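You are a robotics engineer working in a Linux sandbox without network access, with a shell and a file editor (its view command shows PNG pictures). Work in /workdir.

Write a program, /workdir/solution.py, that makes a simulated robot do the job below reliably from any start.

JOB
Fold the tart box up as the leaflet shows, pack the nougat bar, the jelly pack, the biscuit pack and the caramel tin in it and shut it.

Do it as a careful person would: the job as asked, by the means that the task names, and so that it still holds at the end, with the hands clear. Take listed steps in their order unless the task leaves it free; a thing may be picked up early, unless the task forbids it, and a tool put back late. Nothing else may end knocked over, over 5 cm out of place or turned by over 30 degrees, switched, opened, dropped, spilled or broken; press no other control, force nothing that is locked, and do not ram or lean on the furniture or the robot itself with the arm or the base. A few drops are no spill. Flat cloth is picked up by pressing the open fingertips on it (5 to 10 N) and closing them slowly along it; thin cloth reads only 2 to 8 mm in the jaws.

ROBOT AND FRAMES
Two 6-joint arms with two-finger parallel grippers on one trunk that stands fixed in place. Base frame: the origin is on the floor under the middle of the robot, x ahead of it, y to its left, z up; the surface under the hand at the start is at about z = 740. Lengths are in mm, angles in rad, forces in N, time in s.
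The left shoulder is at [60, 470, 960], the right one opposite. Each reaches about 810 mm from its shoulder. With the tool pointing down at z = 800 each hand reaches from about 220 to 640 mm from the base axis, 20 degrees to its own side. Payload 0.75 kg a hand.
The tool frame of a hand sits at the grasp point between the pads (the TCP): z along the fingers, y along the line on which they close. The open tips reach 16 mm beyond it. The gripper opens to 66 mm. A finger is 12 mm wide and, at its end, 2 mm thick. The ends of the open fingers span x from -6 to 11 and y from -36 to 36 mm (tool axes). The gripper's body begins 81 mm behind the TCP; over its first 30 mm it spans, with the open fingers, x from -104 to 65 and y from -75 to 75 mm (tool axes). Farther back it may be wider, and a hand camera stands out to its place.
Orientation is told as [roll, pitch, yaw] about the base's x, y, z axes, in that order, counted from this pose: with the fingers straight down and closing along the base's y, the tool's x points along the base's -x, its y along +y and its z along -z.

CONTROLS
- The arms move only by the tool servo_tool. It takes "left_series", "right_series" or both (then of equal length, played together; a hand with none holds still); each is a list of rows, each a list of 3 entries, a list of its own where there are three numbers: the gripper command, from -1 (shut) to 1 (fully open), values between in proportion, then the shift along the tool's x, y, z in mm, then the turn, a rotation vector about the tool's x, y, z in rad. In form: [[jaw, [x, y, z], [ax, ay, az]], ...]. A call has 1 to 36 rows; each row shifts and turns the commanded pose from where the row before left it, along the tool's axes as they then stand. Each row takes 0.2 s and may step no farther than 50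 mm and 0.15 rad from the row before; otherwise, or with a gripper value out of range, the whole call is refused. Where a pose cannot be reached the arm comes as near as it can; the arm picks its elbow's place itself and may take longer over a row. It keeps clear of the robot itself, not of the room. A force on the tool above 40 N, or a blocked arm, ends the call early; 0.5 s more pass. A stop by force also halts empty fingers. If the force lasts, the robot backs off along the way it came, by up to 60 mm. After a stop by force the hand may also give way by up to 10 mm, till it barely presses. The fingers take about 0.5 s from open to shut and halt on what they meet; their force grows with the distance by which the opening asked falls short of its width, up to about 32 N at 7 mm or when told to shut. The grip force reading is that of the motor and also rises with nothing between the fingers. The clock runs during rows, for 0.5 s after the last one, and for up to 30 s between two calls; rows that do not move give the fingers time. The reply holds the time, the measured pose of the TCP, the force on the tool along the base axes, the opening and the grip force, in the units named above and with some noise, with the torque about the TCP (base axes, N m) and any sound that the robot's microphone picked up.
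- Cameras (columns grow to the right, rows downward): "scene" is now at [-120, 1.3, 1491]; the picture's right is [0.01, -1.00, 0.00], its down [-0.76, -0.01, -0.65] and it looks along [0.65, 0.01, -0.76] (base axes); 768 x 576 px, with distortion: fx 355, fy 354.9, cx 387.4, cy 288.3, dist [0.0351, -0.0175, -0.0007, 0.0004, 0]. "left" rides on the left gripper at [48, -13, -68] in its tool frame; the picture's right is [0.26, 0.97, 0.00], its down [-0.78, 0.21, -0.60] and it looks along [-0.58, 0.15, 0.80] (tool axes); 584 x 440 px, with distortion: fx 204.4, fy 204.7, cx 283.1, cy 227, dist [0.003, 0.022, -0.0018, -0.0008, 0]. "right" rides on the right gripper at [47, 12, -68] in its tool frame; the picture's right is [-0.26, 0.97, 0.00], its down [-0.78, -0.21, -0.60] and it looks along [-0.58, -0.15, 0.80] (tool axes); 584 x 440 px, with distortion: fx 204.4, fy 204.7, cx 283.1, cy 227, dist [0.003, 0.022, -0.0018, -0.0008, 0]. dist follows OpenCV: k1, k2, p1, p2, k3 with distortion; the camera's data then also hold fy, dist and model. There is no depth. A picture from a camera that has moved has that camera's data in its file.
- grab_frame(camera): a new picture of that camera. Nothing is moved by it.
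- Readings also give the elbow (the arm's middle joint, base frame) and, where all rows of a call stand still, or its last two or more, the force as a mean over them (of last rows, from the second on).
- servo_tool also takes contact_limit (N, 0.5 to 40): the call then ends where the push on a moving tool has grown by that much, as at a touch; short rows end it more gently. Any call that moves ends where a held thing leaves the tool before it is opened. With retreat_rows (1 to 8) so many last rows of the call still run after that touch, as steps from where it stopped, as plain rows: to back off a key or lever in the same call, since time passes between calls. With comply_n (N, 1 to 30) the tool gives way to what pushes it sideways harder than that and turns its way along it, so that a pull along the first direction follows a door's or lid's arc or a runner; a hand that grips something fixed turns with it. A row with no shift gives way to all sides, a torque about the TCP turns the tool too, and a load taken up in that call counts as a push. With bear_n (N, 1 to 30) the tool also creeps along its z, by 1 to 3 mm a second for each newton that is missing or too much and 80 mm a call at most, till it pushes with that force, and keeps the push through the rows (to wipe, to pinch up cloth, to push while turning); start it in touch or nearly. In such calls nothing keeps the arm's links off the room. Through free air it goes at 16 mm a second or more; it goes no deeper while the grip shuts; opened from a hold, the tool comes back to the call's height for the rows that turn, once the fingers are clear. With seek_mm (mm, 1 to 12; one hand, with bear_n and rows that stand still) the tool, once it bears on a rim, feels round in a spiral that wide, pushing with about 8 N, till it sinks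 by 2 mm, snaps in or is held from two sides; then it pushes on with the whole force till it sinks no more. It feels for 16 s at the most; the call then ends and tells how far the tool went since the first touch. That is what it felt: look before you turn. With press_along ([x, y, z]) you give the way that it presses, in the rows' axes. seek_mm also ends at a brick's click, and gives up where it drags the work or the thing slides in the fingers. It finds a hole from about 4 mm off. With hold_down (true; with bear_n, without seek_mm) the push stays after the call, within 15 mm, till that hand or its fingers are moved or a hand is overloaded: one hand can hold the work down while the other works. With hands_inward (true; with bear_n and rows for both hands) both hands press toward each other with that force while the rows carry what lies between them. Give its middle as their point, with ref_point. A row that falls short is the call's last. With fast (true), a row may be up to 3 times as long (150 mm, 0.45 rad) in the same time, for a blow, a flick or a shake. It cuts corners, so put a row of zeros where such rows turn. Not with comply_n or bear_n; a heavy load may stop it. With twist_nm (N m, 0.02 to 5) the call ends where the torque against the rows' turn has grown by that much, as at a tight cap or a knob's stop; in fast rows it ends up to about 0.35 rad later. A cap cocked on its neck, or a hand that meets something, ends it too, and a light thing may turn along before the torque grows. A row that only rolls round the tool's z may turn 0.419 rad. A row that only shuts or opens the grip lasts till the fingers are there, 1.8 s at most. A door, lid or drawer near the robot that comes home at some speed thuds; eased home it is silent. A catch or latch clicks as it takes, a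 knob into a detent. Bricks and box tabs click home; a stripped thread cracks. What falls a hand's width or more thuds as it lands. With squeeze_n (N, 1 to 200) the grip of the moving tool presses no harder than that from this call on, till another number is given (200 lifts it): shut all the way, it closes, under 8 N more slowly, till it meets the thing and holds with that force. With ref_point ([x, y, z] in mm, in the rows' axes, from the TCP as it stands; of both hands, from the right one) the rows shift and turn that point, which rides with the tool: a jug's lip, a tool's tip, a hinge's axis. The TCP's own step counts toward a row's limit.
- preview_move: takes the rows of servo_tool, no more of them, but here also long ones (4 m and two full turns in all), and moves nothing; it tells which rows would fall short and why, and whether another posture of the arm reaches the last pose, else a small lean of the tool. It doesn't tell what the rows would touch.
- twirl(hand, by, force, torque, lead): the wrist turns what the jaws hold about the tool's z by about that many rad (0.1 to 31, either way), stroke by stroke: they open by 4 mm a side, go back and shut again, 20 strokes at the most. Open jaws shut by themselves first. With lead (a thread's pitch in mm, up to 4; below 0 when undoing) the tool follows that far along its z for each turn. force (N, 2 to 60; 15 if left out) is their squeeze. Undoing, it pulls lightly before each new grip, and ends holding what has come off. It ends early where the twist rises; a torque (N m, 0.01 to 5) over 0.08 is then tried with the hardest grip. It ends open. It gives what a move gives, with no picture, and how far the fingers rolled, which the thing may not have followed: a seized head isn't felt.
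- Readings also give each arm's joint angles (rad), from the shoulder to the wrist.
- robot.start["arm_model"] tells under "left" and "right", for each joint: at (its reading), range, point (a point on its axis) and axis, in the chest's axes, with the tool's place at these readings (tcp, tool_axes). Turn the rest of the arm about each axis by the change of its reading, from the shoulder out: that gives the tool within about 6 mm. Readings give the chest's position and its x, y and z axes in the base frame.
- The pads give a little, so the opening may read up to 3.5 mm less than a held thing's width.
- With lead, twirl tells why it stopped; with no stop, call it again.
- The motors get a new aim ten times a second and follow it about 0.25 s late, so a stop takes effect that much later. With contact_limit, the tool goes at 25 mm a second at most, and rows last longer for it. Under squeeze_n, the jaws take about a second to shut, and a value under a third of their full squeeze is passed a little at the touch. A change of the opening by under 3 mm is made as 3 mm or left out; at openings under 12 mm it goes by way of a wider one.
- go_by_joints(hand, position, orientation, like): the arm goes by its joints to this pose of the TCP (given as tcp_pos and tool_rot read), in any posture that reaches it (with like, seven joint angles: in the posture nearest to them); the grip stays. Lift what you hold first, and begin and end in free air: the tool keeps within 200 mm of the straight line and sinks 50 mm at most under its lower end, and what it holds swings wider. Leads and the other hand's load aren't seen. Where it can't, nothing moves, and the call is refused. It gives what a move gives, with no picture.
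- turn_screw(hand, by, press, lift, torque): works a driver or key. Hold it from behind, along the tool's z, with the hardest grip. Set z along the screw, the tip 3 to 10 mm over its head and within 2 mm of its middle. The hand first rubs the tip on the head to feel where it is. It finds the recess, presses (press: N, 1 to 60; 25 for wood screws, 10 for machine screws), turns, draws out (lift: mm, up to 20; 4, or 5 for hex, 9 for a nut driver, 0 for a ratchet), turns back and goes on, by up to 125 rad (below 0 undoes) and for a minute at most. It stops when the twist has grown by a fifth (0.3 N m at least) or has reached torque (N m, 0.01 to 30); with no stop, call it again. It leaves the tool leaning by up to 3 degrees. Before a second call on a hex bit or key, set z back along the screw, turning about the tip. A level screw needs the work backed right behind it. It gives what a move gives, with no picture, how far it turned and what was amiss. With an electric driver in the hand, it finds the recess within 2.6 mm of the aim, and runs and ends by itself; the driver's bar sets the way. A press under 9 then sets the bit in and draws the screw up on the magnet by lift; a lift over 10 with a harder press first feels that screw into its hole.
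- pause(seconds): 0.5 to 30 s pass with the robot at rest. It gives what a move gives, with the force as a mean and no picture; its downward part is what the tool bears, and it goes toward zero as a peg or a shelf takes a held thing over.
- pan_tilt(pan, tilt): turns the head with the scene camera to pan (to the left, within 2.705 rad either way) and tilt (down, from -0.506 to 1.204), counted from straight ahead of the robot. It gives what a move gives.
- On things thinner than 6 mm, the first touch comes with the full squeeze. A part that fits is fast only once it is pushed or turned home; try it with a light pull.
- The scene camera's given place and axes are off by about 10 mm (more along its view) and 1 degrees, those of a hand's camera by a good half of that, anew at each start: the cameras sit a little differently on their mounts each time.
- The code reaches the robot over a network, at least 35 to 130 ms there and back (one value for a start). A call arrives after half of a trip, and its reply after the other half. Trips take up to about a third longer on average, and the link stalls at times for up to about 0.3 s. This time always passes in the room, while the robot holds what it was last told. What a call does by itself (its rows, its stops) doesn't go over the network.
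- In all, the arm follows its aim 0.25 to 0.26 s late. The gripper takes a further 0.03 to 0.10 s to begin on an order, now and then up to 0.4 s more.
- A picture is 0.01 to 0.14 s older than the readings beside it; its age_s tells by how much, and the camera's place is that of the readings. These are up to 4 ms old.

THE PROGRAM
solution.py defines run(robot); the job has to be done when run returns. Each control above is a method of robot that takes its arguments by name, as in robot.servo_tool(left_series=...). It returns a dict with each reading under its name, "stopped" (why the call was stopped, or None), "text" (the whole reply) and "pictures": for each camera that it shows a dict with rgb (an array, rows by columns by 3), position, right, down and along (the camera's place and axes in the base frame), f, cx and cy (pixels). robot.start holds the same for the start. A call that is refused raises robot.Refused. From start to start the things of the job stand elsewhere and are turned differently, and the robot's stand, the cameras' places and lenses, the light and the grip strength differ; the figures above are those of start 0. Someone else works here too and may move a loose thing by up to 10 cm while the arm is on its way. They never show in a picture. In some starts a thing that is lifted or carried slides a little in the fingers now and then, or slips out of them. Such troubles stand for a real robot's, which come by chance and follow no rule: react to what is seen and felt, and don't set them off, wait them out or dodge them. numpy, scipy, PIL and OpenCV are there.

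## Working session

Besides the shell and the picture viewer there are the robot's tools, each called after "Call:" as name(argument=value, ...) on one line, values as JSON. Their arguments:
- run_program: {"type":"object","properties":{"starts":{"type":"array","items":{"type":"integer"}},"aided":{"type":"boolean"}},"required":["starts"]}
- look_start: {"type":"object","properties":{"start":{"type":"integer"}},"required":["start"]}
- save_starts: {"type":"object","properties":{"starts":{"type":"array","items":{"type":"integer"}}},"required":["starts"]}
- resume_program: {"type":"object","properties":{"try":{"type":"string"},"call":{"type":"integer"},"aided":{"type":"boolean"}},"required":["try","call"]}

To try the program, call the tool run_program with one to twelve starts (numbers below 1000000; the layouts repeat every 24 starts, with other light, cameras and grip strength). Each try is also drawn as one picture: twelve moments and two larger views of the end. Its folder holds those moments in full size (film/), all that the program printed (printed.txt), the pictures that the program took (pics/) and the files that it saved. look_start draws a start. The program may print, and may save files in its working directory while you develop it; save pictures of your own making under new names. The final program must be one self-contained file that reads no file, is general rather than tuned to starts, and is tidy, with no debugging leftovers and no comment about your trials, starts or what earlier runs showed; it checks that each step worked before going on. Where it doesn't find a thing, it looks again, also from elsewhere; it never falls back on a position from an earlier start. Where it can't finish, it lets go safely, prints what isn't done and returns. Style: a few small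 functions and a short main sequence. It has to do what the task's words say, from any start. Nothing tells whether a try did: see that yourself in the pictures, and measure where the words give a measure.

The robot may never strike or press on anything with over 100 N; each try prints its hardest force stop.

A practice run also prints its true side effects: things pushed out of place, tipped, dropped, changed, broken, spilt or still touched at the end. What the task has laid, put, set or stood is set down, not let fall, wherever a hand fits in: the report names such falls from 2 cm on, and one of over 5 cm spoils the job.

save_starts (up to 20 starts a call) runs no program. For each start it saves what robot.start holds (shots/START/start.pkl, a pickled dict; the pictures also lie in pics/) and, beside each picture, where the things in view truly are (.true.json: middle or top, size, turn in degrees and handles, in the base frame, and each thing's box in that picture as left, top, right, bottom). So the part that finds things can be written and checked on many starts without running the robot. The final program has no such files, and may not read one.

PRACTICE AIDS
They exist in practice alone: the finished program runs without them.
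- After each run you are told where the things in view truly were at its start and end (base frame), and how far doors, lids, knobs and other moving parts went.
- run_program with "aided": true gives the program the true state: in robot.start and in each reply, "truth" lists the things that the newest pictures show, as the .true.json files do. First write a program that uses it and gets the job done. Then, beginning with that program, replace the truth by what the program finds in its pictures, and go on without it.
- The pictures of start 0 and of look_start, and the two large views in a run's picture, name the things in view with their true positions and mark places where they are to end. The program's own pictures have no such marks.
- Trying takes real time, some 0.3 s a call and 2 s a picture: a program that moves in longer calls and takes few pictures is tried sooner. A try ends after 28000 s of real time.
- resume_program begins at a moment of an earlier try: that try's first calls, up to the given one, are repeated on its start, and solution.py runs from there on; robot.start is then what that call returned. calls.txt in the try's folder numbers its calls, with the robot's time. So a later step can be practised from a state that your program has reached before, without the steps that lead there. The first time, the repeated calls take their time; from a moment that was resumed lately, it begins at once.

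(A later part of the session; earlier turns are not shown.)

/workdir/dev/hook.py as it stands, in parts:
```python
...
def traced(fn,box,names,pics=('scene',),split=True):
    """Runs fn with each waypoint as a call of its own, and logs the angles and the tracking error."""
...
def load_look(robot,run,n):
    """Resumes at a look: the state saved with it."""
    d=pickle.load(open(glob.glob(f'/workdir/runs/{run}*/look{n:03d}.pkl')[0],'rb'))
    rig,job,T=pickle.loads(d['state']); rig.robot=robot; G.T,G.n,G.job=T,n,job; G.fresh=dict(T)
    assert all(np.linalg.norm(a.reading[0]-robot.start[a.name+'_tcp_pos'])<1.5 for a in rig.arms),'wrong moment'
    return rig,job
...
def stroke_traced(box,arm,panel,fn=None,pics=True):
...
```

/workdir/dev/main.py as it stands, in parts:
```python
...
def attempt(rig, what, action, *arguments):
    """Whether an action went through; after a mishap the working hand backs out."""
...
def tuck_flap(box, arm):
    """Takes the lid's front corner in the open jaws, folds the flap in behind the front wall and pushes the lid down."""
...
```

```bash
cd /workdir; cat dev/src/z_main.py dev/hook.py
```

```text
# ---------------------------------------------------------------- the job

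class Job:
    """The steps in the leaflet's order. 'front' is the arm on the front wall's side, 'back' the one on the lid's."""

    def __init__(self, robot):
        self.rig, self.things = Rig(robot), things_to_pack()
        self.box = self.front = self.back = None

    def find_the_blank(self):
        rig = self.rig
        for pan, tilt in ((0, .95), (.2, .85), (-.2, 1.05)):
            rig.park()
            rig.call('pan_tilt', pan=pan, tilt=tilt)
            view = rig.view(rig.head)
            balance([view])
            self.box = find_blank(view)
            if self.box and calibrate(rig, self.box, GLANCES[:8], 110, (80, 50, 30, 15, 6, 3)):
                self.front, self.back = sorted(rig.arms, key=lambda arm: arm.side * self.box.way(0, 1)[1])
                return
        raise Failed('the blank was not found')

    def lay_out_the_work(self):
        rig, box, place = self.rig, self.box, work_place(self.box)
        for _ in range(3):
            make_room(rig, self.things, [Box(pose) for pose in np.linspace(box.pose, place.pose, 4)])
            track_blank(rig, box)
            persist(rig, 'lay the blank square', lambda tried: (abs(box.pose - work_place(box).pose) < (6, 10, 3)).all(),
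                    lambda tried: drag_blank(box, self.front, self.back, work_place(box)), lambda: track_blank(rig, box), 6)
            if calibrate(rig, box, GLANCES, 50, (15, 6, 3, 3)):
                return
        raise Failed('the pictures of the blank do not agree')

    def fold_the_sides_up(self):
        box, arm = self.box, self.front
        hold(box, self.back, (0, 175, 5), 35, 25)
        look(box, arm)
        for side in ('near side', 'far side'):
            lever_up(box, arm, side, 55)
        hold(box, self.back, (0, 26, 5), 40, 21)
        look(box, arm, 'near side', 'far side')
        for side in ('near side', 'far side'):
            set_crease(box, arm, side, 150)

    def fold_the_ears_in(self):
        box = self.box

        def fold(arm, end, y, least, farthest):
            look(box, arm, 'near side', 'far side', f'near {end} ear', f'far {end} ear')
            for where, x in (('far', 1), ('near', -1)):
                ear = f'{where} {end} ear'
                persist(self.rig, f'fold the {ear} in', lambda tried: box[ear] > least - 3 * tried,
                        lambda tried: swing_ear(box, arm, x, y, box[ear] - 20, farthest + 8 * (box[ear] > 60)),
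                        lambda: look(box, arm, ear, where + ' side'))

        for x in (-1, 1):                        # leaning outward, the sides lift their ears over the card's edge
            nudge_side(box, self.front, x, 66, 92)
        fold(self.front, 'front', -1, 83, 145)
        hold(box, self.front, (0, -20, 5), 38, 22)
        fold(self.back, 'back', 1, 88, 153)

    def roll_the_front_wall(self):
        rig, box, arm, presses = self.rig, self.box, self.front, []

        def lift(tried):
            stroke(arm, Section(box, arm, (0, -142.5), (0, -1)), 57.2, 0, 2 * tried)
            raise_front(box, arm)

        def roll(tried):
            if box['front wall'] > 80:
                presses.append(24 + 2 * len(presses))
                return press_tabs(box, arm, presses[-1])
            roll_front(box, arm)

        def locked(tried):
            return box['front wall'] > 80 and len(presses) >= (1 if rig.clicks >= 2 else 4)

        def review():
            look(box, arm, 'inner wall', 'front wall')

        hold(box, self.back, (0, 35, 5), 38, 22)
        look(box, arm, 'near side', 'far side')
        persist(rig, 'raise the front wall', lambda tried: box['front wall'] > 18, lift, review, 4)
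        for x in (1, -1):
            nudge_side(box, arm, x, 118, 91)
        look(box, arm, 'near side', 'far side')
        persist(rig, 'roll the front wall over', locked, roll, review, 8)
        box['front wall'], box['wall top'], box['inner wall'] = 90, 85, 95
        if rig.clicks < 2:
            print('The front wall stands, but its two tabs were not heard to click.')

    def fold_the_wings_and_the_flap_up(self):
        box, arm = self.box, self.back
        hold(box, self.front, (0, 65, 5), 35, 22)
        look(box, arm)
        for wing in ('near wing', 'far wing'):
            lever_up(box, arm, wing, 55)
            set_crease(box, arm, wing, 154)
        lever_up(box, arm, 'flap', 62)

    def pack_the_things(self):
        self.rig.park()
        for thing in self.things:
            if not thing.packed:
                pack(self.rig, self.box, thing, self.things)

    def shut_the_lid(self):
        rig, box, front, back, panels = self.rig, self.box, self.front, self.back, ('back wall', 'lid', 'flap')

        def close(tried):
            hold(box, front, (0, -88.5, 56), 33, 23)
            look(box, back, *panels)
            persist(rig, 'lift the lid', lambda tried: box.lid_height() > 20,
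                    lambda tried: lift_lid(box, back), lambda: look(box, back, *panels))
            lower_lid(box, back)
            leave_wall(box, front)
            measure(box, front, *panels)
            box['flap'] = 88
            persist(rig, 'tuck the flap in', shut, lambda tried: tuck_flap(box, front),
                    lambda: look(box, front, *panels[:2]))
            leave_lid(box, back)
            back.park()
            press_lid(box, front)

        def shut(tried):
            return box['back wall'] > 70 and box.lid_height() < 70

        def review():
            if back.pinning:
                leave_lid(box, back)
            rig.park()
            look(box, front, *panels[:2])
            rig.park()

        persist(rig, 'shut the lid', shut, close, review, 2)


STEPS = (Job.find_the_blank, Job.lay_out_the_work, Job.fold_the_sides_up, Job.fold_the_ears_in, Job.roll_the_front_wall,
         Job.fold_the_wings_and_the_flap_up, Job.pack_the_things, Job.shut_the_lid)


def run(robot):
    job, names = Job(robot), [step.__name__.replace('_', ' ') for step in STEPS]
    for number, step in enumerate(STEPS):
        if not any(attempt(job.rig, names[number], step, job) for _ in range(2)):
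            attempt(job.rig, 'take the hands away', job.rig.park)
            print('Stopped. Not done:', ', '.join(names[number:]))
            return
    print('The box is folded, packed and shut.')
"""Development only: truth, logging and resume points around main.py."""
import sys,pickle,glob,os,time,traceback; sys.path.insert(0,'/workdir/dev')
import main
from main import *
np.set_printoptions(precision=1,suppress=True,linewidth=220)
MID={'':(0,0),'back wall':(0,117.3),'front wall':(0,-117.3),'inner wall':(0,-174.6),'lid':(0,229.2),'lid flap':(0,336.7),'wall top':(0,-146.2),'left back ear':(-112,116.7),'right back ear':(112,116.7),'left front ear':(-112.1,-117.5),'right front ear':(112.1,-117.5),'left lid wing':(-101.9,232.7),'right lid wing':(101.9,232.7),'left side':(-112.2,0),'right side':(112.2,0)}
class G: T={}; fresh={}; n=0; t=0; out=None; views=[]
def log(*a):
    if G.out is None: G.out=open('log.txt','w',buffering=1)
    print(f'[{G.n} {G.t:.0f}s]',*a,file=G.out)
def true_pose(T=None,fresh=None):
    T=T or G.T; fresh=fresh or G.fresh; b=T['tart box']; a=[];w=[]
    for k,m in MID.items():
        t=fresh.get(('tart box '+k).strip())
        if t and (not k or t['centre'][2]<743 and all(abs(T.get('tart box '+j,{}).get('now',0))<3 for j in MID if j and (j==k or (j[-4:]=='side' and k.endswith('ear') and j[0]==k[0])))): a.append(m); w.append(t['centre'][:2])
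    a=np.array(a,float);w=np.array(w)
    if len(a)<3: return vec(*b['centre'][:2],b['yaw']+90)
    a0=a-a.mean(0); b0=w-w.mean(0); yaw=np.degrees(np.arctan2((a0[:,0]*b0[:,1]-a0[:,1]*b0[:,0]).sum(),(a0*b0).sum()))
    return vec(*(w.mean(0)-np.array([[cos(yaw),-sin(yaw)],[sin(yaw),cos(yaw)]])@a.mean(0)),yaw+90)
def tname(box,name):
    near,far=('left','right') if box.way(0,1)[1]>0 else ('right','left')
    return 'tart box '+name.replace('near',near).replace('far',far).replace('wing','lid wing').replace('flap','lid flap')
def true_angles(box,T=None): return np.array([(T or G.T).get(tname(box,n),{}).get('now',0.) for n in NAMES])
def off(box): d=box.pose-true_pose(); d[2]=(d[2]+180)%360-180; return d
def state(box):
    b=G.T.get('tart box'); sh=lambda k:''.join(w[0] for w in k.split()).replace('fw','fw' if 'wall' in k else 'fW') if ' ' in k else k
    if not b: return ''
    return f"box {b['centre'][0]:.0f},{b['centre'][1]:.0f},{b['centre'][2]:.0f} {b['yaw']:.0f} t{b['tilt']} "+' '.join(f"{sh(n)}{'=' if tname(box,n) in G.fresh else '~'}{a:.0f}" for n,a in zip(NAMES,true_angles(box)) if abs(a)>.9)
_call=Rig.call
def call(s,control,**a):
    G.n+=1; r=_call(s,control,**a); G.t=r.get('time_s',G.t); G.reply=r
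    if 'truth' in r: G.fresh={t['name']:t for t in r['truth']}; G.T.update(G.fresh)
    ex=[l[:170] for l in r.get('text','').split('\n') if not l.startswith(('time_s','left_','right_','chest','head pan','stops so far')) and 'joints allow' not in l and l and 'left_tcp_pos' in r and 'picture' not in l]
    if ex: log('  !!',ex)
    return r
Rig.call=call
def save(tag,rig,*things):
    robot,rig.robot=rig.robot,None
    pickle.dump((rig,things,G.T,G.n),open(tag+'.pkl','wb')); rig.robot=robot; log('SAVED',tag)
def load(robot,tag,*runs):
    """Finds the saved state that belongs to this resumed start."""
    for run in runs:
        for f in glob.glob(f'/workdir/runs/{run}*/{tag}.pkl'):
            rig,things,T,n=pickle.load(open(f,'rb'))
            if all(np.linalg.norm(a.reading[0]-robot.start[a.name+'_tcp_pos'])<1.5 for a in rig.arms):
                rig.robot=robot; G.T,G.n=T,n; G.fresh=dict(T); return (rig,*things)
    rig.robot=robot; G.T,G.n=T,n; G.fresh=dict(T); log('state differs')
    for a in rig.arms: a.read(robot.start); a.restart(True)
    return (rig,*things)
def pack_view(v):
    return dict(jpg=cv2.imencode('.png',np.clip(v.rgb+.5,0,255).astype(np.uint8))[1],name=v.owner.name,position=v.position,axes=v.axes,focal=v.focal,centre=v.centre,dist=None,gains=v.owner.gains.copy())
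def to_mine(p):
    """A true pose in the program's own frame."""
    t0,m0=G.T['_gauge']; d=m0[2]-t0[2]; return vec(*(m0[:2]+np.array([[cos(d),-sin(d)],[sin(d),cos(d)]])@(p[:2]-t0[:2])),p[2]+d)
def wrap(name,before=None,after=None):
    f=getattr(main,name)
    def g(*a,**k):
        if before: before(*a,**k)
        r=f(*a,**k)
        if after: after(r,*a,**k)
        return r
    setattr(main,name,g)
def _cal(ok,rig,box,*a):
    if 'tart box' in G.T:
        t=true_pose(); t[2]=box.pose[2]-off(box)[2]; G.T['_gauge']=t,box.pose.copy()
    log('fit',ok,len(G.misses),'%.2f'%np.median(abs(G.misses)),'off',off(box) if 'tart box' in G.T else '',*[np.r_[np.degrees(a.errors[:6]),a.errors[6:9]].round() for a in rig.arms])
wrap('calibrate',after=_cal)
wrap('adjust',after=lambda r,*a:setattr(G,'misses',r))
wrap('match_shape',after=lambda r,*a:setattr(G,'score',r[0]))
wrap('track_blank',after=lambda r,rig,box:log('blank',box.pose))
wrap('slide',before=lambda arm,t,spot:log('slide',t.name,t.pose,spot[:2]))
wrap('check_grip',before=lambda arm,t:log('grip',t.name,arm.width,arm.grip))
_find=Thing.find
def find(s,view,*a):
    ok=_find(s,view,*a); t=G.T.get(s.name)
    if view.owner.name!='scene' or not ok: log('find',s.name,view.owner.name,'%.2f'%G.score,s.pose if ok else None,'true',(to_mine(vec(*t['centre'][:2],t['yaw'])),t['centre'][2],t.get('tilt')) if t else '')
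    return ok
Thing.find=find
_view=Rig.view
def view(s,o):
    v=_view(s,o); v.fresh=dict(G.fresh); return v
Rig.view=view
def find_rig(views): return G.job.rig
def truth_survey(box,views,panels=()):
    rig=G.job.rig; fresh={}
    for v in views: fresh.update(v.fresh)
    G.fresh=fresh; before=box.pose.copy(),box.angles.copy()
    p=to_mine(true_pose()); p[2]=box.pose[2]+(p[2]-box.pose[2]+180)%360-180
    if G.T['tart box']['tilt']<4: box.pose[:]=p
    box.angles[:]=true_angles(box)
    record(box,views,panels,before,p,box.angles.copy()); log(state(box))
def record(box,views,panels,before,pose,angles):
    rig=G.job.rig; robot,rig.robot=rig.robot,None; st=pickle.dumps((rig,G.job,G.T)); rig.robot=robot
    pickle.dump(dict(state=st,views=[pack_view(v) for v in views],panels=panels,before=before,pose=pose,angles=angles,tilt=G.T.get('tart box',{}).get('tilt'),fresh=[tname(box,n) in G.fresh for n in NAMES]),open(f'look{G.n:03d}.pkl','wb'))
_stroke=main.stroke
def stroke(arm,S,length,angle,more=0):
    G.trace=[]
    try: _stroke(arm,S,length,angle,more)
    finally: log(f'stroke {angle:.0f} p{S.pitch}',' '.join(G.trace[2:-1])); G.trace=None
main.stroke=stroke; G.trace=None
_go=Arm.go
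def go(s,*a,**k):
    _go(s,*a,**k)
    if G.trace is not None: G.trace.append(f'w{s.width:.0f}/g{s.grip:.0f}')
Arm.go=go
def _print(*a): log('PRINT',*a)
main.print=_print
def steps(job,first=0,last=99):
    G.job=job
    try:
        for k,step in list(enumerate(main.STEPS))[first:last+1]:
            log('==',step.__name__)
            if not any(attempt(job.rig,step.__name__,step,job) for _ in range(2)): raise Failed('gave up')
            save(f'after{k}',job.rig,job)
    except Exception as e:
        log('FAILED',repr(e),[f'{f.name}:{f.lineno}' for f in traceback.extract_tb(e.__traceback__)][1:]); print('FAILED',k,repr(e))
def _gs(s): return {k:v for k,v in s.__dict__.items() if k!='tint'}
def _ss(s,d): s.__dict__.update(d); s.tint={t.name:t.tint for t in things_to_pack()}[s.name]
Thing.__getstate__=_gs; Thing.__setstate__=_ss
def traced(fn,box,names,pics=('scene',),split=True):
    """Runs fn with each waypoint as a call of its own, and logs the angles and the tracking error."""
    def go(s,*ways,**k):
        for part in ([(w,) for w in ways] if split else [ways]):
            _go(s,*part,**k); fresh={}; F=(vec(*G.reply[s.name+'_wrist_force'])@box.axes).round()
            for o in pics: s.rig.call('grab_frame',camera=s.name if o=='own' else o); fresh.update(G.fresh)
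            a=true_angles(box); G.steps=getattr(G,'steps',0)+1
            if G.steps>getattr(G,'limit',999): raise Failed('limit')
            log(box.local(s.goal[0]).round(),'e',(box.local(s.pose[0])-box.local(s.goal[0])).round(),'w%.0f g%.0f'%(s.width,s.grip),'F',F,
                ' '.join(f"{a[NAMES.index(n)]:.0f}"+'~'*(tname(box,n) not in fresh) for n in names),'b',box.local(vec(*G.T['tart box']['centre']))[:2].round())
    old=Arm.go; Arm.go=go
    try: fn()
    finally: Arm.go=old
def load_look(robot,run,n):
    """Resumes at a look: the state saved with it."""
    d=pickle.load(open(glob.glob(f'/workdir/runs/{run}*/look{n:03d}.pkl')[0],'rb'))
    rig,job,T=pickle.loads(d['state']); rig.robot=robot; G.T,G.n,G.job=T,n,job; G.fresh=dict(T)
    assert all(np.linalg.norm(a.reading[0]-robot.start[a.name+'_tcp_pos'])<1.5 for a in rig.arms),'wrong moment'
    return rig,job
wrap('hold',after=lambda r,box,arm,*a:log('pin',arm.load[2],np.round(arm.force),np.round(arm.pose[0]-arm.goal[0])))
_fc=Arm.find_command
def fc(s):
    _fc(s); s.after=3
Arm.find_command=fc
_tr=Arm.travel
def trv(s,*a):
    _tr(s,*a)
    if getattr(s,'after',0): s.after-=1; log('  e',s.name,np.round(s.pose[0]-s.goal[0]))
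Arm.travel=trv
def trace(name,names,**k):
    f=getattr(main,name); setattr(main,name,lambda box,arm: traced(lambda:f(box,arm),box,names,**{'split':False,**k}))

def stroke_traced(box,arm,panel,fn=None,pics=True):
    S,L=crease_of(box,arm,panel); old=Arm.go
    def go(s,*ways,**k):
        _go(s,*ways,**k); p,R=s.pose; y=R[:,1]*np.sign(R[:,1]@S.out); f=lambda q:'%.1f,%.1f'%((q-S.origin)@S.out,q[2]-TABLE)
        F=vec(*s.force); t=''
        if pics: s.rig.call('grab_frame',camera=s.name); t='%.1f'%true_angles(box)[NAMES.index(panel)]
        log('in',f(p-y*s.width/2),'out',f(p+y*s.width/2),'along %.1f'%((p-S.origin)@S.housing),'tilt %.1f'%np.degrees(np.arcsin(y[2])),'g%.0f'%s.grip,'F',np.round([F@S.out,F@S.housing,F[2]]),t)
    Arm.go=go
    try: (fn or _stroke)(arm,S,L,box[panel])
    finally: Arm.go=old

_po=main.press_over
def po(box,arm,panel,angle):
    g=Arm.go; tr=[]
    def go(s,*a,**k):
        g(s,*a,**k); tr.append('%.0f/%s'%(np.linalg.norm(s.load[:3]),','.join('%.0f'%v for v in box.local(s.pose[0])[::2])))
    Arm.go=go
    try: _po(box,arm,panel,angle)
    finally: Arm.go=g; log('press',panel,angle,len(tr),' '.join(tr[-4:-2]))
main.press_over=po
Arm.carrying=False

_survey=main.survey
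SHORT={n:''.join(w[0] for w in n.replace('wing','Wing').split()) for n in NAMES}
def logged_survey(box,views,panels=()):
    before=box.pose.copy(),box.angles.copy(); _survey(box,views,panels)
    if '_gauge' not in G.T:
        record(box,views,panels,before,box.pose.copy(),box.angles.copy())
        return log('see',box.pose.round(),' '.join(f"{SHORT[n]}{box[n]:.0f}" for n in panels))
    fresh={}
    for v in views: fresh.update(v.fresh)
    G.fresh=fresh; p=to_mine(true_pose()); p[2]=box.pose[2]+(p[2]-box.pose[2]+180)%360-180; A=true_angles(box)
    record(box,views,panels,before,p,A); e=box.pose-p
    log('see',*box.pose.round().astype(int),'E %.0f %.0f %.1f'%tuple(e) if abs(e[:2]).max()>1.9 or abs(e[2])>.9 else '','tilt%d'%G.T['tart box']['tilt'] if G.T['tart box']['tilt'] else '',
        ' '.join(f"{SHORT[n]}{box[n]:.0f}"+(f"({'' if tname(box,n) in fresh else '~'}{a:.0f})" if abs(a-box[n])>2.5 else '') for n,a in zip(NAMES,A) if n in panels or abs(a-box[n])>9 and tname(box,n) in fresh and n not in('tabs',)))
main.survey=logged_survey
_wait=Rig.wait
def wait(s,t):
    _wait(s,t)
    if t==8 and getattr(G,'tucking',0): log('tuck z',G.job.box.local(G.job.front.pose[0]).round(),G.job.box.local(G.job.front.goal[0]).round())
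Rig.wait=wait
wrap('tuck_flap',before=lambda *a:setattr(G,'tucking',1))
```

```bash
cd /workdir; cat dev/src/h_pack.py dev/src/e_cal.py
```

```text
# ---------------------------------------------------------------- making room, and packing

def work_place(box):
    """Where both arms reach every crease: square to the robot, a little towards the front wall's side."""
    lid_side = np.sign(box.way(0, 1)[1])
    return Box((418, -85 * lid_side, box.pose[2] + (90 * lid_side - box.pose[2] + 180) % 360 - 180))


def drag_blank(box, front, back, place):
    """Slides the blank to its place under both hands, which go a little farther as it lags behind them."""
    spots = {front: -110, back: 130}

    def ways(arm, poses, z):
        return [(p, arm.pointer(p, 15, vec(0, arm.side, 0))) for p in (Box(pose).at(0, spots[arm], z) for pose in poses)]

    for arm in spots:
        arm.travel(*ways(arm, [box.pose], 0)[0], 40, 70)
    rig, poses = front.rig, box.pose + np.outer(np.linspace(0, 1.27, 8)[1:], place.pose - box.pose)
    rig.play({arm: arm.line(ways(arm, [box.pose], 15) + ways(arm, [box.pose], 5) + [(None, None, None, -UP * 8)], 12)
              for arm in spots})
    rig.play({arm: arm.line([way for pose in poses for way in ways(arm, [pose], 5)], 40) for arm in spots})
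    rig.play({arm: arm.line([(None, None, None, NO_LOAD)] + ways(arm, poses[-1:], 90)) for arm in spots})


def track_blank(rig, box):
    """Finds the flat blank anew with the hands out of the way."""
    rig.park()
    view = rig.view(rig.head)
    found = find_blank(view)
    if not found:
        raise Failed('the blank is out of sight')
    box.pose[:] = found.pose
    for reach in (5, 3, 2):
        adjust([box.outline_term(view, reach)], [(box.pose, box.pose.copy(), vec(10, 10, 3))], .7)


def in_the_way(p, boxes):
    """Whether a thing at p would hinder the work on a box that lies at any of these places."""
    return any(abs(x) < 200 and -290 < y < 425 for x, y, _ in (box.local(p) for box in boxes))


def handy(arm, p, margin=0):
    return 300 - margin < p[0] < 525 + margin and 260 - margin < np.linalg.norm((p - arm.shoulder) * LEVEL) < 570 + margin


def nearer_arm(rig, p):
    return min(rig.arms, key=lambda arm: np.linalg.norm(p - arm.shoulder))


def free_spot(view, arm, thing, others, boxes):
    """The nearest clear piece of table that is handy and out of the way, by a path that passes the other things."""
    def cost(spot):
        path = np.linspace(thing.at(0), spot, 20)
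        near = [np.linalg.norm(path - other.at(0), axis=1) for other in others]
        bare = is_table(view.colours(view.project(spot + vec(*[(45 * cos(a), 45 * sin(a), 0) for a in range(0, 360, 30)]))))
        return (np.linalg.norm(spot - thing.at(0)) + 100 * (1 - bare.mean()) * (np.linalg.norm(spot - thing.at(0)) > 90)
                + sum(10 * max(0, 80 - gaps.min()) + 10 * max(0, 110 - gaps[-1]) for gaps in near)
                + 100 * sum(abs(x) < 165 and -230 < y < 385 for x, y, _ in boxes[0].local(path))
                + 1000 * in_the_way(spot, boxes))
    return min((vec(x, arm.side * y, TABLE) for x in range(370, 491, 30) for y in range(380, 521, 35)), key=cost)


def slide(arm, thing, spot):
    """Slides a thing over the table under two fingertips."""
    def way(p, z):
        lean = np.clip((np.linalg.norm((p - arm.shoulder) * LEVEL) - 400) / 8, 0, 35)
        return p + UP * (z + 5 * sin(lean)), arm.pointer(p, lean)

    start = thing.at(0)
    arm.travel(*way(start, 18), 16, 70)
    arm.go(way(start, 30), step=20)
    untouched = arm.force[2]
    for height in (24, 21, 18):
        arm.go(way(start, height))
        if arm.force[2] > untouched + 8:
            break
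    arm.go((None, None, None, -UP * 4), *map(way, np.linspace(start, spot, 6), np.linspace(height, 18, 6)), step=20)
    arm.go((None, None, None, NO_LOAD), way(spot, 90))


def locate(rig, thing):
    """Looks for a thing from the head, and else from each hand over its side of the table. Returns the picture."""
    view = rig.view(rig.head)
    if thing.find(view):
        return view
    for x, y in ((400, 60), (400, 300), (500, 450)):
        for arm in rig.arms:
            p = vec(x, arm.side * y, TABLE + 190)
            arm.travel(p, arm.pointer(p), 66)
            view = rig.view(arm)
            arm.park()
            if thing.find(view, p[:2], (170, 170)):
                return view
    raise Failed(f'the {thing.name} was not found')


def make_room(rig, things, boxes):
    """Brings every thing within easy reach and out of the blank's way."""
    def misplaced():
        return [thing for thing in things
                if in_the_way(thing.at(0), boxes) or not handy(nearer_arm(rig, thing.at(0)), thing.at(0))]

    def step(tried):
        thing = misplaced()[0]
        arm = nearer_arm(rig, thing.at(0))
        slide(arm, thing, free_spot(rig.view(rig.head), arm, thing, [t for t in things if t is not thing], boxes))

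    def review():
        rig.park()
        for thing in things:
            locate(rig, thing)

    review()
    persist(rig, 'make room', lambda tried: not misplaced(), step, review, 12)


def above(arm, thing, height, lean):
    """The waypoint over a thing from which the jaws close across its width; near the shoulder it cannot lean."""
    p, radial = thing.at(height), (thing.at(0) - arm.shoulder) * LEVEL
    along = unit(radial) if thing.length == thing.width else vec(cos(thing.pose[2]), sin(thing.pose[2]), 0)
    return p, arm.pointer(p, np.clip((np.linalg.norm(radial) - 320) / 7, 0, lean), -along * np.sign(along @ radial))


def pick(arm, thing, lean):
    """Takes a thing gently by its sides, after a close look that shows it still where it was."""
    for _ in range(4):
        expected = thing.at(0)
        arm.travel(*above(arm, thing, 95, lean), 66)
        if not thing.find(arm.rig.view(arm), expected[:2], (110, 110)):
            raise Failed(f'the {thing.name} is gone')
        if np.linalg.norm(thing.at(0) - expected) < 20:
            break
    arm.go(*[above(arm, thing, height, lean) for height in (50, 25, 6)], step=15)
    arm.go((None, None, min(66, thing.width + 14)), ())
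    for _ in range(6):
        before = arm.width
        arm.go((None, None, 0), (), (), (), squeeze_n=4)
        if arm.width > before - .5:
            break
    check_grip(arm, thing)


def check_grip(arm, thing):
    if not -7 < arm.width - thing.width < 5:
        raise Failed(f'the {thing.name} is not in the fingers')


def carry_in(box, arm, thing):
    """Picks a thing up, carries it over the walls, sets it down in its slot and lets go."""
    p = box.at(thing.slot[0], 2 + thing.slot[1] * np.sign(box.way(0, 1)[1]), THICKNESS + 5)
    away = box.way(0, 1) * np.sign(box.way(0, 1)[1]) * arm.side
    lean = next(a for a in range(40) if a == 39 or np.linalg.norm((p - arm.shoulder) * LEVEL + away * WRIST * sin(a)) < 575)
    pick(arm, thing, lean)
    arm.carrying = True
    arm.travel(p, attitude(-away * sin(lean) - UP * cos(lean), np.cross(UP, away), -away), 0, 72)
    check_grip(arm, thing)
    arm.go((p + UP * 20,), (p,), step=12)
    check_grip(arm, thing)
    arm.carrying = False
    arm.go((None, None, arm.width + 9), (), (), (p + UP * 90,), step=15, squeeze_n=200)
    arm.go((None, None, 66))
    thing.packed = thing.find(arm.rig.view(arm), p[:2], (15, 15)) and np.linalg.norm((thing.at(0) - p) * LEVEL) < 20


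def pack(rig, box, thing, things):
    """Only a thing that was set down in its slot counts as packed, not one that fell there."""
    def step(tried):
        if abs(box.local(thing.at(0))[:2]).max() > 85 and not handy(nearer_arm(rig, thing.at(0)), thing.at(0), 25):
            make_room(rig, [other for other in things if not other.packed], [box])
        carry_in(box, nearer_arm(rig, thing.at(0)), thing)

    def review():
        rig.park()
        survey(box, [rig.view(rig.head)])
        if not thing.packed:
            locate(rig, thing)

    locate(rig, thing)
    persist(rig, f'pack the {thing.name}', lambda tried: thing.packed, step, review, 6)


# ---------------------------------------------------------------- calibration

# Edges of a finger as the hand's camera sees them: two points each, y counted from the pad, and the way outward.
FINGER = (((9.2, 2.9, 12.8), (12.7, 10.8, -4.8), (0, 1, 0)), ((6.8, 0, 15), (1, 0, 15), (0, 0, 1)),
          ((-1.3, 0, 12.8), (-4, 0, -4.8), (-1, 0, 0)))
# Where a hand looks on the blank (X, Y from its own end), from how far, its yaw, and its lean forward and inward.
GLANCES = ((0, 170, 170, -45, 0, 0), (-100, 40, 130, 0, 0, 30), (100, 50, 110, -90, 30, 0), (-90, 60, 70, -90, -15, 10),
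           (90, 30, 70, 20, 25, 0), (100, 200, 80, -60, 25, 30), (-100, 190, 60, -120, 0, 25), (0, 10, 60, 0, 0, -20),
           (90, 330, 110, -30, 35, 25), (-100, 330, 80, -90, 0, 38), (-60, 10, 55, -20, 0, 35), (110, 70, 55, -90, 40, 10))


def finger_term(arm, views, reach):
    """The open fingers' outline in a hand's pictures, which ties the camera to the fingertips."""
    view = views[0].copy_with(np.percentile([view.rgb for view in views], 80, axis=0))
    edges = [(np.linspace(a, b, 8) + (0, arm.width / 2, 0), unit(vec(*b) - a), vec(*out)) for a, b, out in FINGER]
    points, tangents, outward = (np.vstack([np.broadcast_to(edge[k], (8, 3)) * (1, s, 1) for edge in edges for s in (-1, 1)])
                                 for k in range(3))
    view.position, view.axes = arm.camera()
    pixels, normals = normals_of(view, points, tangents, outward)
    found, targets = view.edges(pixels, normals, reach, dark_to_bright)

    def misses():
        view.position, view.axes = arm.camera()
        return 3 * ((view.project(points) - targets) * normals).sum(1)[found]
    return (arm.errors,), misses


def glance_round(rig, box, arm, glances, height):
    """Pictures of the flat blank from a hand in various postures."""
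    views, end = [], np.sign(box.way(0, 1)[1]) * arm.side
    for x, y, distance, yaw, forward, inward in glances:
        along = unit(vec(np.tan(np.radians(forward)), -arm.side * np.tan(np.radians(inward)), -1))
        housing = vec(cos(yaw), arm.side * sin(yaw), 0)
        p = box.at(x, 78 + end * (280 - y)) - along * distance
        p[0] = np.clip(p[0], 300 + 2 * max(forward, 0), 500)
        p[2], R = max(p[2], TABLE + height), attitude(along, np.cross(along, housing), housing)
        try:
            if arm.posture(p, R)[4] > .45 and np.linalg.norm(p - along * WRIST - arm.shoulder) < 575:
                arm.travel(p, R, 66, height)
                views.append(rig.view(arm))
        except Failed:
            continue
    return views


def calibrate(rig, box, glances, height, reaches):
    """Fits the errors of the joint readings and of all cameras, and the blank's pose, to pictures of the blank.
    Tells whether they agree with each other; if not, the errors stay as they were."""
    views, scene = {}, rig.view(rig.head)
    for arm in rig.arms:
        views[arm] = glance_round(rig, box, arm, glances, height)
        arm.park()
        if len(views[arm]) < 4:
            raise Failed(f'the {arm.name} hand could not look at the blank')
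        balance(views[arm])
    before, scenes = [(owner, owner.errors.copy()) for owner in (*rig.arms, rig.head)], (scene, rig.view(rig.head))
    unknowns = [(arm.errors, 0, np.repeat([.02, .05, 4, .008], 3)) for arm in rig.arms]
    unknowns += [(rig.head.errors, 0, np.repeat([10, .015], 3)), (box.pose, box.pose.copy(), vec(30, 30, 4))]
    for reach in reaches:
        terms = [box.outline_term(view, reach) for arm in rig.arms for view in views[arm]]
        terms += [finger_term(arm, views[arm], min(reach, 25)) for arm in rig.arms]
        misses = adjust(terms + [box.outline_term(scenes[1], max(2, reach / 6))], unknowns, max(.7, reach / 5))
    covers = [Evidence(view.placed()).cover(box) for view in scenes]
    if len(misses) > 300 and np.median(abs(misses)) < 1 and covers[0] > .93 * covers[1]:
        return True
    for owner, errors in before:
        owner.errors[:] = errors
    return False
```

```bash
cd /workdir; cat dev/src/d_card.py; cat dev/lg.sh dev/tr.sh dev/mont.py dev/ed.py
```

```text
# ---------------------------------------------------------------- the box

def both_halves(*corners):
    return [*corners, *[(-x, y) for x, y in corners[::-1]]]


def blank():
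    """Each panel of the flat blank: its parent, a point of its crease, the way out from there, and its corners."""
    panels = {
        'base': (None, (0, 0), (0, 1), both_halves((86.5, -91.6), (86.5, 91.6))),
        'front wall': ('base', (0, -91.6), (0, -1), both_halves((86.5, -142.5), (86.5, -91.6))),
        'wall top': ('front wall', (0, -142.5), (0, -1), both_halves((82.8, -149.5), (82.8, -142.5))),
        'inner wall': ('wall top', (0, -149.5), (0, -1), both_halves((82.8, -199.7), (82.8, -149.5))),
        'tabs': ('inner wall', (0, -199.7), (0, -1), both_halves((60, -202.3), (60, -199.7))),
        'back wall': ('base', (0, 91.6), (0, 1), both_halves((86.5, 91.6), (86.5, 142.6))),
        'lid': ('back wall', (0, 142.6), (0, 1), both_halves((82, 142.6), (82, 315.8))),
        'flap': ('lid', (0, 315.8), (0, 1), both_halves((77.5, 315.8), (65.3, 358.6)))}
    for where, s in (('near', -1), ('far', 1)):
        for name, parent, crease, out, corners in (
                ('side', 'base', (86.5, -55), (1, 0), [(86.5, -88.2), (138, -88.2), (138, 88.2), (86.5, 88.2)]),
                ('front ear', where + ' side', (112, -88.2), (0, -1),
                 [(88, -149), (125, -149), (136.2, -131), (136.2, -88.2), (88, -88.2)]),
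                ('back ear', where + ' side', (112, 88.2), (0, 1),
                 [(88, 88.2), (136.2, 88.2), (136.2, 128), (125, 146.5), (88, 146.5)]),
                ('wing', 'lid', (82, 245), (1, 0),
                 [(82, 149), (99, 154.3), (113, 171.5), (125.3, 198), (125.3, 293.4), (82, 308.5)])):
            panels[f'{where} {name}'] = (parent, (crease[0] * s, crease[1]), (out[0] * s, out[1]),
                                         [(x * s, y) for x, y in corners[::s]])
    return panels


PANELS = blank()
NAMES = list(PANELS)
THICKNESS = 3.


def slab(corners):
    """A panel's faces as rows of (normal, distance), and points along its edges as rows of (point, tangent)."""
    corners = np.c_[corners, np.zeros(len(corners))]
    faces, points = [vec(0, 0, 1, THICKNESS), vec(0, 0, -1, 0)], []
    for a, b in zip(corners, np.roll(corners, -1, 0)):
        length, tangent = np.linalg.norm(b - a), unit(b - a)
        faces.append(np.r_[np.cross(tangent, UP), np.cross(tangent, UP) @ a])
        for along in np.linspace(3, length - 3, int(length / 6) * (length > 12)):
            points += [np.r_[a + tangent * along + UP * z, tangent] for z in (.5, THICKNESS - .3)]
    return np.array(faces), np.array(points)


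FACES, POINTS = zip(*(slab(corners) for *_, corners in PANELS.values()))
CORNERS = [np.array([(x, y, z) for x, y in corners for z in (0, THICKNESS)]) for *_, corners in PANELS.values()]
OWNERS = np.repeat(np.arange(len(NAMES)), [len(points) for points in POINTS])
POINTS = np.vstack(POINTS)


class Box:
    """Where the box lies (x, y of its base's middle, and the direction of its Y) and how far each crease is folded."""

    def __init__(self, pose):
        self.pose, self.angles = vec(*pose), np.zeros(len(NAMES))

    def __getitem__(self, panel):
        return self.angles[NAMES.index(panel)]

    def __setitem__(self, panel, angle):
        self.angles[NAMES.index(panel)] = angle

    @property
    def axes(self):
        y = vec(cos(self.pose[2]), sin(self.pose[2]), 0)
        return np.column_stack([np.cross(y, UP) * np.sign(y[1]), y, UP])

    def way(self, x, y, z=0):
        return self.axes @ vec(x, y, z)

    def at(self, x, y, z=0):
        return vec(*self.pose[:2], TABLE) + self.way(x, y, z)

    def local(self, points):
        return (points - self.at(0, 0)) @ self.axes

    def lid_height(self):
        return 51 * sin(self['back wall']) + 173 * sin(self['back wall'] + self['lid'])

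    def placements(self):
        """For each panel the matrix and the shift that take it from the flat blank to its place."""
        creases = np.array([(*crease, THICKNESS / 2, out[1], -out[0], 0) for _, crease, out, _ in PANELS.values()])
        turns, placed = spin(creases[:, 3:] * np.radians(self.angles)[:, None]), {None: (self.axes, self.at(0, 0))}
        for name, pivot, turn in zip(NAMES, creases[:, :3], turns):
            R, shift = placed[PANELS[name][0]]
            placed[name] = R @ turn, shift + R @ (pivot - turn @ pivot)
        return [np.array([placed[name][k] for name in NAMES]) for k in (0, 1)]

    def points(self, chosen):
        """Those of the points on the panels' edges, and their tangents."""
        R, shift = (each[OWNERS[chosen]] for each in self.placements())
        return (R @ POINTS[chosen, :3, None])[..., 0] + shift, (R @ POINTS[chosen, 3:, None])[..., 0]

    def depths(self, origin, rays):
        """For each panel, how far along the rays they meet it; infinite for a miss."""
        depths = []
        for faces, R, shift in zip(FACES, *self.placements()):
            slope = faces[:, :3] @ R.T @ rays.T + 1e-12
            meet = (faces[:, 3] - faces[:, :3] @ R.T @ (origin - shift))[:, None] / slope
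            enter, leave = np.where(slope < 0, meet, 0).max(0), np.where(slope > 0, meet, np.inf).min(0)
            depths.append(np.where(enter < leave, enter, np.inf))
        return np.array(depths)

    def outline_term(self, view, reach):
        """Finds the box's outline against the table near where it is expected, as a term for adjust."""
        points, tangents = self.points(slice(None))
        rays = points - view.placed().position
        across = unit(np.cross(rays, tangents))
        free = {k: np.isinf(self.depths(view.position, rays + across * k)).all(0) for k in (-6, -.3, .3, 6)}
        sign = 1. * (free[.3] & free[6]) - (free[-.3] & free[-6])
        chosen = np.flatnonzero(sign)
        pixels, normals = normals_of(view, points[chosen], tangents[chosen], (across * sign[:, None])[chosen])
        found, targets = view.edges(pixels, normals, reach, card_to_table)
        chosen, targets, normals = chosen[found], targets[found], normals[found]
        return ((self.pose, self.angles, view.owner.errors),
                lambda: ((view.placed().project(self.points(chosen)[0]) - targets) * normals).sum(1))


class Evidence:
    """What a picture tells of the box: where there is card and where table, and where edges run. The dark hands
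    and the floor beyond the table tell nothing."""

    def __init__(self, view):
        self.view, colours = view, view.colours()
        table = np.uint8(is_table(colours))
        level = np.percentile(colours[1][table > 0], 60) if table.any() else 100
        clear = cv2.morphologyEx(table * (colours[1] > .4 * level), cv2.MORPH_OPEN, np.ones((7, 7)))
        top, lit = np.zeros_like(table), colours[0] > .4 * level
        if clear.any():
            cv2.fillConvexPoly(top, cv2.convexHull(cv2.findNonZero(clear)), 1)
        self.card = np.float32(np.where(lit * top * is_card(colours), 1, -1. * (table | lit * top)))
        self.known = np.float32(cv2.erode(table | lit, np.ones((5, 5))))
        self.slopes = [[self.known * slope for slope in np.gradient(plane)[::-1]]
                       for plane in (np.log(colours[0] + 20), 3 * warmth(colours))]

    def cover(self, box):
        """How many more pixels of card than of table the box's shape covers."""
        shape = np.zeros(self.card.shape, np.uint8)
        for corners, R, shift in zip(CORNERS, *box.placements()):
            pixels = np.int32(self.view.project(corners @ R.T + shift) * 16)
            cv2.fillConvexPoly(shape, cv2.convexHull(pixels), 1, shift=4)
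        return cv2.mean(self.card, shape)[0] * cv2.countNonZero(shape)

    def sharpness(self, box, chosen):
        """How well the picture shows those edges of the box that face it, weighted by their length in pixels."""
        points, tangents = box.points(chosen)
        visible = box.depths(self.view.position, points - self.view.position).min(0) > .995
        pixels = self.view.project(points[visible])
        along = self.view.project((points + tangents * 6)[visible]) - pixels + 1e-9
        normals = unit(along)[:, ::-1] * (1, -1)
        slope = np.hypot(*[sample(x, pixels) * normals[:, 0] + sample(y, pixels) * normals[:, 1] for x, y in self.slopes])
        shown = np.minimum(slope / .12, 1) - .3 * sample(self.known, pixels)
        return shown @ np.minimum(np.linalg.norm(along, axis=1), 12)


def family(panel):
    """A panel and all that hang on it."""
    return [panel] + [member for name in NAMES if PANELS[name][0] == panel for member in family(name)]


def best_of(array, candidates, score):
    """Sets an array to the candidate with the highest score."""
    def rated(candidate):
        array[:] = candidate
        return score()
    array[:] = max(candidates, key=rated)


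def plausible(box, panel):
    """The least and the greatest angle that a panel can have come to; sides and wings fall back only a little."""
    if 'ear' in panel:
        return -50, 110
    return max(-2, box[panel] - 30) if 'side' in panel or 'wing' in panel else -2, 110


def foldings(box, ranges, step):
    """The box's angles with every choice for some panels. The narrow wall top goes along with the inner wall."""
    choices = np.array(list(itertools.product(*(np.arange(*ends, step) for _, ends in ranges))))
    candidates = np.tile(box.angles, (len(choices), 1))
    candidates[:, [NAMES.index(panel) for panel, _ in ranges]] = choices
    candidates[:, NAMES.index('wall top')] = np.clip(candidates[:, NAMES.index('inner wall')] * 1.3 - 35, 0, 85)
    return candidates


def fit_shape(box, evidence, ranges, fold_first):
    """A copy of the box, folded and shifted in turn so that it covers the card in the pictures, and its score.
    Where nothing has been folded, nobody may have held it, and it is searched for all around."""
    def from_head():
        return evidence[0].cover(box)

    def from_all():
        return 4 * from_head() + sum(each.cover(box) for each in evidence[1:])

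    def shift(step, count, score):
        before, moves = box.pose.copy(), sorted(range(-count, count + 1), key=abs)
        best_of(box.pose, before + vec(*itertools.product(moves, moves, moves[:3])) * (step, step, step / 2.5), score)
        return (box.pose != before).any()

    box = copy.deepcopy(box)
    if fold_first:
        best_of(box.angles, foldings(box, ranges, 12), from_all)
    else:
        shift(*(12, 3) if ranges else (25, 4), from_head)
    for step, score in ((12, from_head), (6, from_head), (3, from_all)):
        for _ in range(3):
            if not shift(step, 1, score):
                break
    best_of(box.angles, foldings(box, ranges, 6), from_all)
    return from_all(), box


def fit_outline(box, views, panels, reaches):
    loose = [name in panels or box[name] != 0 and name != 'wall top' for name in NAMES]
    unknowns = [(box.pose, box.pose.copy(), vec(5, 5, 2)), (box.angles, box.angles.copy(), 4 * vec(*loose))]
    for reach in reaches:
        adjust([box.outline_term(view, reach * (1 if view.owner.name == 'scene' else 3)) for view in views], unknowns, .7)


def survey(box, views, panels=()):
    """Fits the box's pose and the angles of these panels to the pictures, of which the first is the head's:
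    roughly by its shape, then by its edges."""
    evidence, ranges = [Evidence(view) for view in views], [(panel, plausible(box, panel)) for panel in panels]
    _, rough = max((fit_shape(box, evidence, ranges[:2], first) for first in (True, False)), key=lambda fit: fit[0])
    box.pose[:], box.angles[:] = rough.pose, rough.angles
    for _ in range(2):
        fit_outline(box, views, panels, (3, 2))
        for panel, ends in ranges:
            chosen = np.isin(OWNERS, [NAMES.index(member) for member in family(panel)])
            best_of(box.angles, foldings(box, [(panel, ends)], 1.5),
                    lambda: sum(each.cover(box) + 4 * each.sharpness(box, chosen) for each in evidence))
    fit_outline(box, views, panels, (1.5,))


def find_blank(view):
    """The flat blank, by matching its shape to the picture as seen from above."""
    grid = ground((-200, 1050), (-750, 750), 5, 2)
    colours = view.colours(view.project(grid))
    score, pose = match_shape(grid, is_card(colours) * 1. - is_table(colours),
                              [corners for *_, corners in PANELS.values()], range(2, 360, 4), 25, 1)
    return Box(pose) if score > .95 else None


#!/bin/sh
# lg.sh RUN [from-pattern]: short log
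for d in /workdir/runs/$1*; do echo "# $d" | sed 's/.*runs.//'; awk -v p="${2:-.}" '$0~p{f=1} f' $d/log.txt | grep -v "SAVED\|held thing left" | sed 's/ [0-9]*s\]/]/; s/  */ /g; s/np.float64//g; s/array//g; s/ (the readings.*//; s/,74[12] / /; s/ t0 / /' | python3 -c "
import sys,re
last={}
for l in sys.stdin:
    l=l.rstrip()
    if '] box ' in l:
        w=l.split(); keep=[]
        for t in w:
            m=re.match(r'([A-Za-z]+)[=~](-?\d+)',t)
            if not m: keep.append(t)
            elif abs(last.get(m[1],0)-int(m[2]))>1: keep.append(t); last[m[1]]=int(m[2])
        l=' '.join(keep)
    print(l[:${3:-150}])
"; done
#!/bin/sh
sh /workdir/dev/lg.sh $1 . 300 | grep -v " e left\| e right" | sed 's/\. */ /g; s/\[ */[/g; s/ *\]/]/g; s/^\[[0-9]*\] //; s/\[-*0 /[/; s/ e \[-*[0-9]* / e[/; s/ F \[-*[0-9]* / F[/; s/ b \[/ b[/'
import cv2,numpy as np,sys,glob,os
# mont.py run cols scale [filter] [from] [to]
run,cols,sc=sys.argv[1],int(sys.argv[2]),float(sys.argv[3])
flt=sys.argv[4] if len(sys.argv)>4 else ''
lo=int(sys.argv[5]) if len(sys.argv)>5 else 1; hi=int(sys.argv[6]) if len(sys.argv)>6 else 99999
d=sorted(glob.glob(f'runs/{run}*'))[-1]
fs=sorted([f for f in glob.glob(d+'/pics/*.png') if any(k in os.path.basename(f) for k in flt.split(',')) and lo<=int(os.path.basename(f).split('_')[0])<=hi],key=lambda f:int(os.path.basename(f).split('_')[0]))
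ims=[]
for f in fs:
    im=cv2.imread(f)
    if 'scene' in f:
        x0,y0,w=[int(v) for v in os.environ.get('CROP','192,144,384').split(',')]
        im=cv2.resize(im[y0:y0+w*3//4,x0:x0+w],(584,440),interpolation=cv2.INTER_CUBIC)
    else: im=cv2.rotate(im,cv2.ROTATE_180)
    im=cv2.resize(im,None,fx=sc,fy=sc,interpolation=cv2.INTER_AREA if sc<1 else cv2.INTER_CUBIC)
    cv2.putText(im,os.path.basename(f)[:-4],(5,18),0,0.6,(0,0,255),2); ims.append(im)
while len(ims)%cols: ims.append(ims[0]*0)
cv2.imwrite('view/a.png',np.vstack([np.hstack(ims[i:i+cols]) for i in range(0,len(ims),cols)]))
print(len(fs))
def sub(f,a,b):
    f='/workdir/dev/src/'+f.replace('.py','')+'.py'; s=open(f).read(); assert s.count(a)==1,(f,a,s.count(a)); open(f,'w').write(s.replace(a,b))
def cut(f,a,b,new):
    f='/workdir/dev/src/'+f.replace('.py','')+'.py'; s=open(f).read(); i=s.index(a); j=s.index(b,i+1) if b else len(s); open(f,'w').write(s[:i]+new+s[j:])
```

```bash
cd /workdir; sh dev/lg.sh 132_start102 "fold_the_wings" 170 | grep -v "find\|grip\| e \|two" | head -90; ls runs/132_start102/pics | tail -60 | tr '\n' ' '
```

```text
132_start102
[379] == fold_the_wings_and_the_flap_up
[384] see 420 -79 93
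[386] pin -22.0 [ 0. 1. 28.] [ 1. -2. 1.]
[389] see 421 -79 93
[394] stroke 0 p0 w47/g0
[398] see 420 -79 93 nW-0
[403] stroke -0 p0 w48/g0
[407] see 420 -79 93 nW1
[412] stroke 1 p0 w46/g0
[416] see 420 -79 93 nW11(0)
[422] stroke 11 p0 w40/g0 w20/g0
[426] see 420 -79 93 nW1
[431] stroke 1 p0 w46/g0
[435] see 420 -79 93 nW13(1)
[441] stroke 13 p0 w52/g7 w32/g0
[445] see 420 -79 93 nW18(11)
[451] stroke 18 p0 w47/g6 w40/g3
[455] see 420 -80 92 nW31(28)
[462] stroke 31 p0 w41/g7 w15/g2 w2/g33
[466] see 420 -80 92 nW70
[474] press near wing 154 6 8/-62,19 10/-62,18
[477] see 421 -80 92 nW92
[482] stroke 0 p0 w46/g0
[486] see 422 -79 93 fW5
[492] stroke 5 p0 w56/g8 w51/g7
[496] see 421 -77 94 E -1 2 -0.0 fW24(18)
[502] stroke 24 p0 w42/g6 w37/g8
[506] see 425 -79 97 fW37
[513] stroke 37 p0 w32/g0 w6/g17 w2/g22
[517] see 425 -80 95 fW77
[524] press far wing 154 5 4/58,22 7/56,17
[527] see 424 -80 95 fW98
[533] stroke 0 p0 w56/g10 w52/g6
[537] see 424 -80 95 f20
[543] stroke 20 p0 w54/g6 w50/g8
[547] see 424 -80 95 f20
[553] stroke 20 p0 w52/g7 w40/g2
[557] see 424 -81 95 f50
[564] stroke 50 p0 w20/g6 w7/g7 w2/g33
[568] see 424 -81 95 f81
[568] == pack_the_things
[586] see 420 -81 95
[601] see 420 -81 95
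[616] see 415 -83 94
[631] see 416 -84 94
[631] == shut_the_lid
[634] see 416 -84 94
[636] pin -23.0 [ 6. 5. 29.] [-2. -3. -2.]
[639] see 416 -83 93 bw-1 l1 f82
[648] see 419 -82 94 E 2 3 0.5 bw-1 l20(-1) f70(80)
[657] see 419 -87 92 E 1 -2 -1.8 bw90 l64 f79
[663] !! ['stopped in row 6 (right hand): the force on the tool passed its limit at 48 N
[664] PRINT While trying to tuck the flap in: stopped in row 6 (right hand): the force on the tool passed its limit at 48 N
[671] see 420 -87 93 E 1 -4 -1.1 wt85(95) iw95(84) bw81(86) l81(75)
[675] !! ['stopped in row 8 (right hand): the force on the tool passed its limit at 48 N
[676] PRINT While trying to tuck the flap in: stopped in row 8 (right hand): the force on the tool passed its limit at 48 N
[679] !! ['stopped in row 14 (right hand): the arm was blocked; the commanded pose is now the measured one']
[685] see 465 -149 91 E -27 13 -86.4 wt85(95) bw106(37) l22(75)
[692] tuck z [ -5. -83. 38.] [ 0. -77. 47.]
[696] see 470 -144 81 E -17 3 -91.1 wt85(95) bw102(38) l61(45) nW92(73)
[696] PRINT While trying to shut the lid: 3 tries to tuck the flap in were not enough.
[702] see 461 -142 80 E -26 5 -92.0 wt85(95) iw95(84) bw108(38) l56(45) nW92(73)
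[706] see 461 -142 79 E -26 5 -92.4 wt85(95) iw95(84) bw108(38) l56(45) nW92(73)
[708] pin -23.0 [ 8. 4. 28.] [-3. -2. -3.]
[711] see 473 -154 82 E -14 -7 -90.0 tilt1 wt85(95) iw95(84) bw94(38) l86(45) f36(~79) nW92(73)
[713] PRINT While trying to shut the lid: the left hand cannot reach [487. -60. 946.].
[722] see 460 -142 79 E -26 5 -92.7 wt85(95) iw95(84) bw104(38) l52(45) f36(79) nW92(73)
[723] PRINT While trying to shut_the_lid: 2 tries to shut the lid were not enough.
[726] see 454 -140 78 E -33 7 -93.5 wt85(95) iw95(84) bw104(38) f36(79) nW92(73)
[728] pin -23.0 [ 7. 4. 27.] [-2. -2. -4.]
[731] see 465 -146 81 E -22 1 -91.1 wt85(95) iw95(84) bw92(38) l88(45) f34(~79) nW92(73)
[733] PRINT While trying to shut the lid: the left hand cannot reach [480. -53. 946.].
[742] see 463 -141 79 E -24 4 -92.7 wt85(95) iw95(84) bw105(39) l55(45) f34(79) nW92(73)
[746] see 461 -140 79 E -26 6 -92.5 wt85(95) iw95(84) bw105(39) l55(45) f35(79) nW92(73)
[748] pin -23.0 [ 6. 3. 29.] [-2. -1. -3.]
[751] see 466 -146 80 E -20 0 -91.5 wt85(95) iw95(84) bw92(39) l88(45) f32(~79) nW92(73)
[753] PRINT While trying to shut the lid: the left hand cannot reach [482. -52. 946.].
[762] see 460 -140 79 E -26 6 -94.2 wt85(95) iw95(84) bw104(39) l52(44) f33(79) nW92(73)
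[763] PRINT While trying to shut_the_lid: 2 tries to shut the lid were not enough.
[763] FAILED Failed('gave up') []
680_scene.json 680_scene.png 681_left.json 681_left.png 689_scene.json 689_scene.png 690_right.json 690_right.png 703_scene.json 703_scene.png 704_right.json 704_right.png 717_scene.json 717_scene.png 718_right.json 718_right.png 728_scene.json 728_scene.png 729_right.json 729_right.png 734_scene.json 734_scene.png 735_right.json 735_right.png 738_scene.json 738_scene.png 739_right.json 739_right.png 743_scene.json 743_scene.png 744_left.json 744_left.png 754_scene.json 754_scene.png 755_right.json 755_right.png 758_scene.json 758_scene.png 759_right.json 759_right.png 763_scene.json 763_scene.png 764_left.json 764_left.png 774_scene.json 774_scene.png 775_right.json 775_right.png 778_scene.json 778_scene.png 779_right.json 779_right.png 783_scene.json 783_scene.png 784_left.json 784_left.png 794_scene.json 794_scene.png 795_right.json 795_right.png 
```

```bash
cd /workdir; grep -n "^\[389\|^\[657\|^\[648" runs/132_start102/log.txt | cut -c1-60; cat > solution.py <<'E'
import sys; sys.path.insert(0,'/workdir/dev')
from hook import *
def run(robot):
    try: rig,job=load_look(robot,'132_start102',657); n=657
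    except AssertionError: rig,job=load_look(robot,'132_start102',389); n=389
    box=job.box
    if n==389:
        stroke_traced(box,job.back,'near wing')
    else:
        box['flap']=88
        attempt(rig,'t',lambda:traced(lambda:tuck_flap(box,job.front),box,['back wall','lid','flap','near wing','far wing','near side','far side','front wall'],pics=('scene','own')))
E
python3 -c "import solution"; ls runs/132_start102/ | head -5; sed -n '655,660p' runs/132_start102/calls.txt | cut -c1-150
```

```text
83:[389 830s] see 421 -79 93   
151:[648 1321s] see 419 -82 94 E 2 3 0.5  bw-1 l20(-1) f70(8
152:[657 1346s] see 419 -87 92 E 1 -2 -1.8  bw90 l64 f79
after0.pkl
after1.pkl
after2.pkl
after3.pkl
after4.pkl
655 1346.0 s servo_tool
656 1346.1 s grab_frame
657 1346.2 s grab_frame
658 1350.6 s servo_tool
659 1355.7 s servo_tool
660 1357.7 s servo_tool
```

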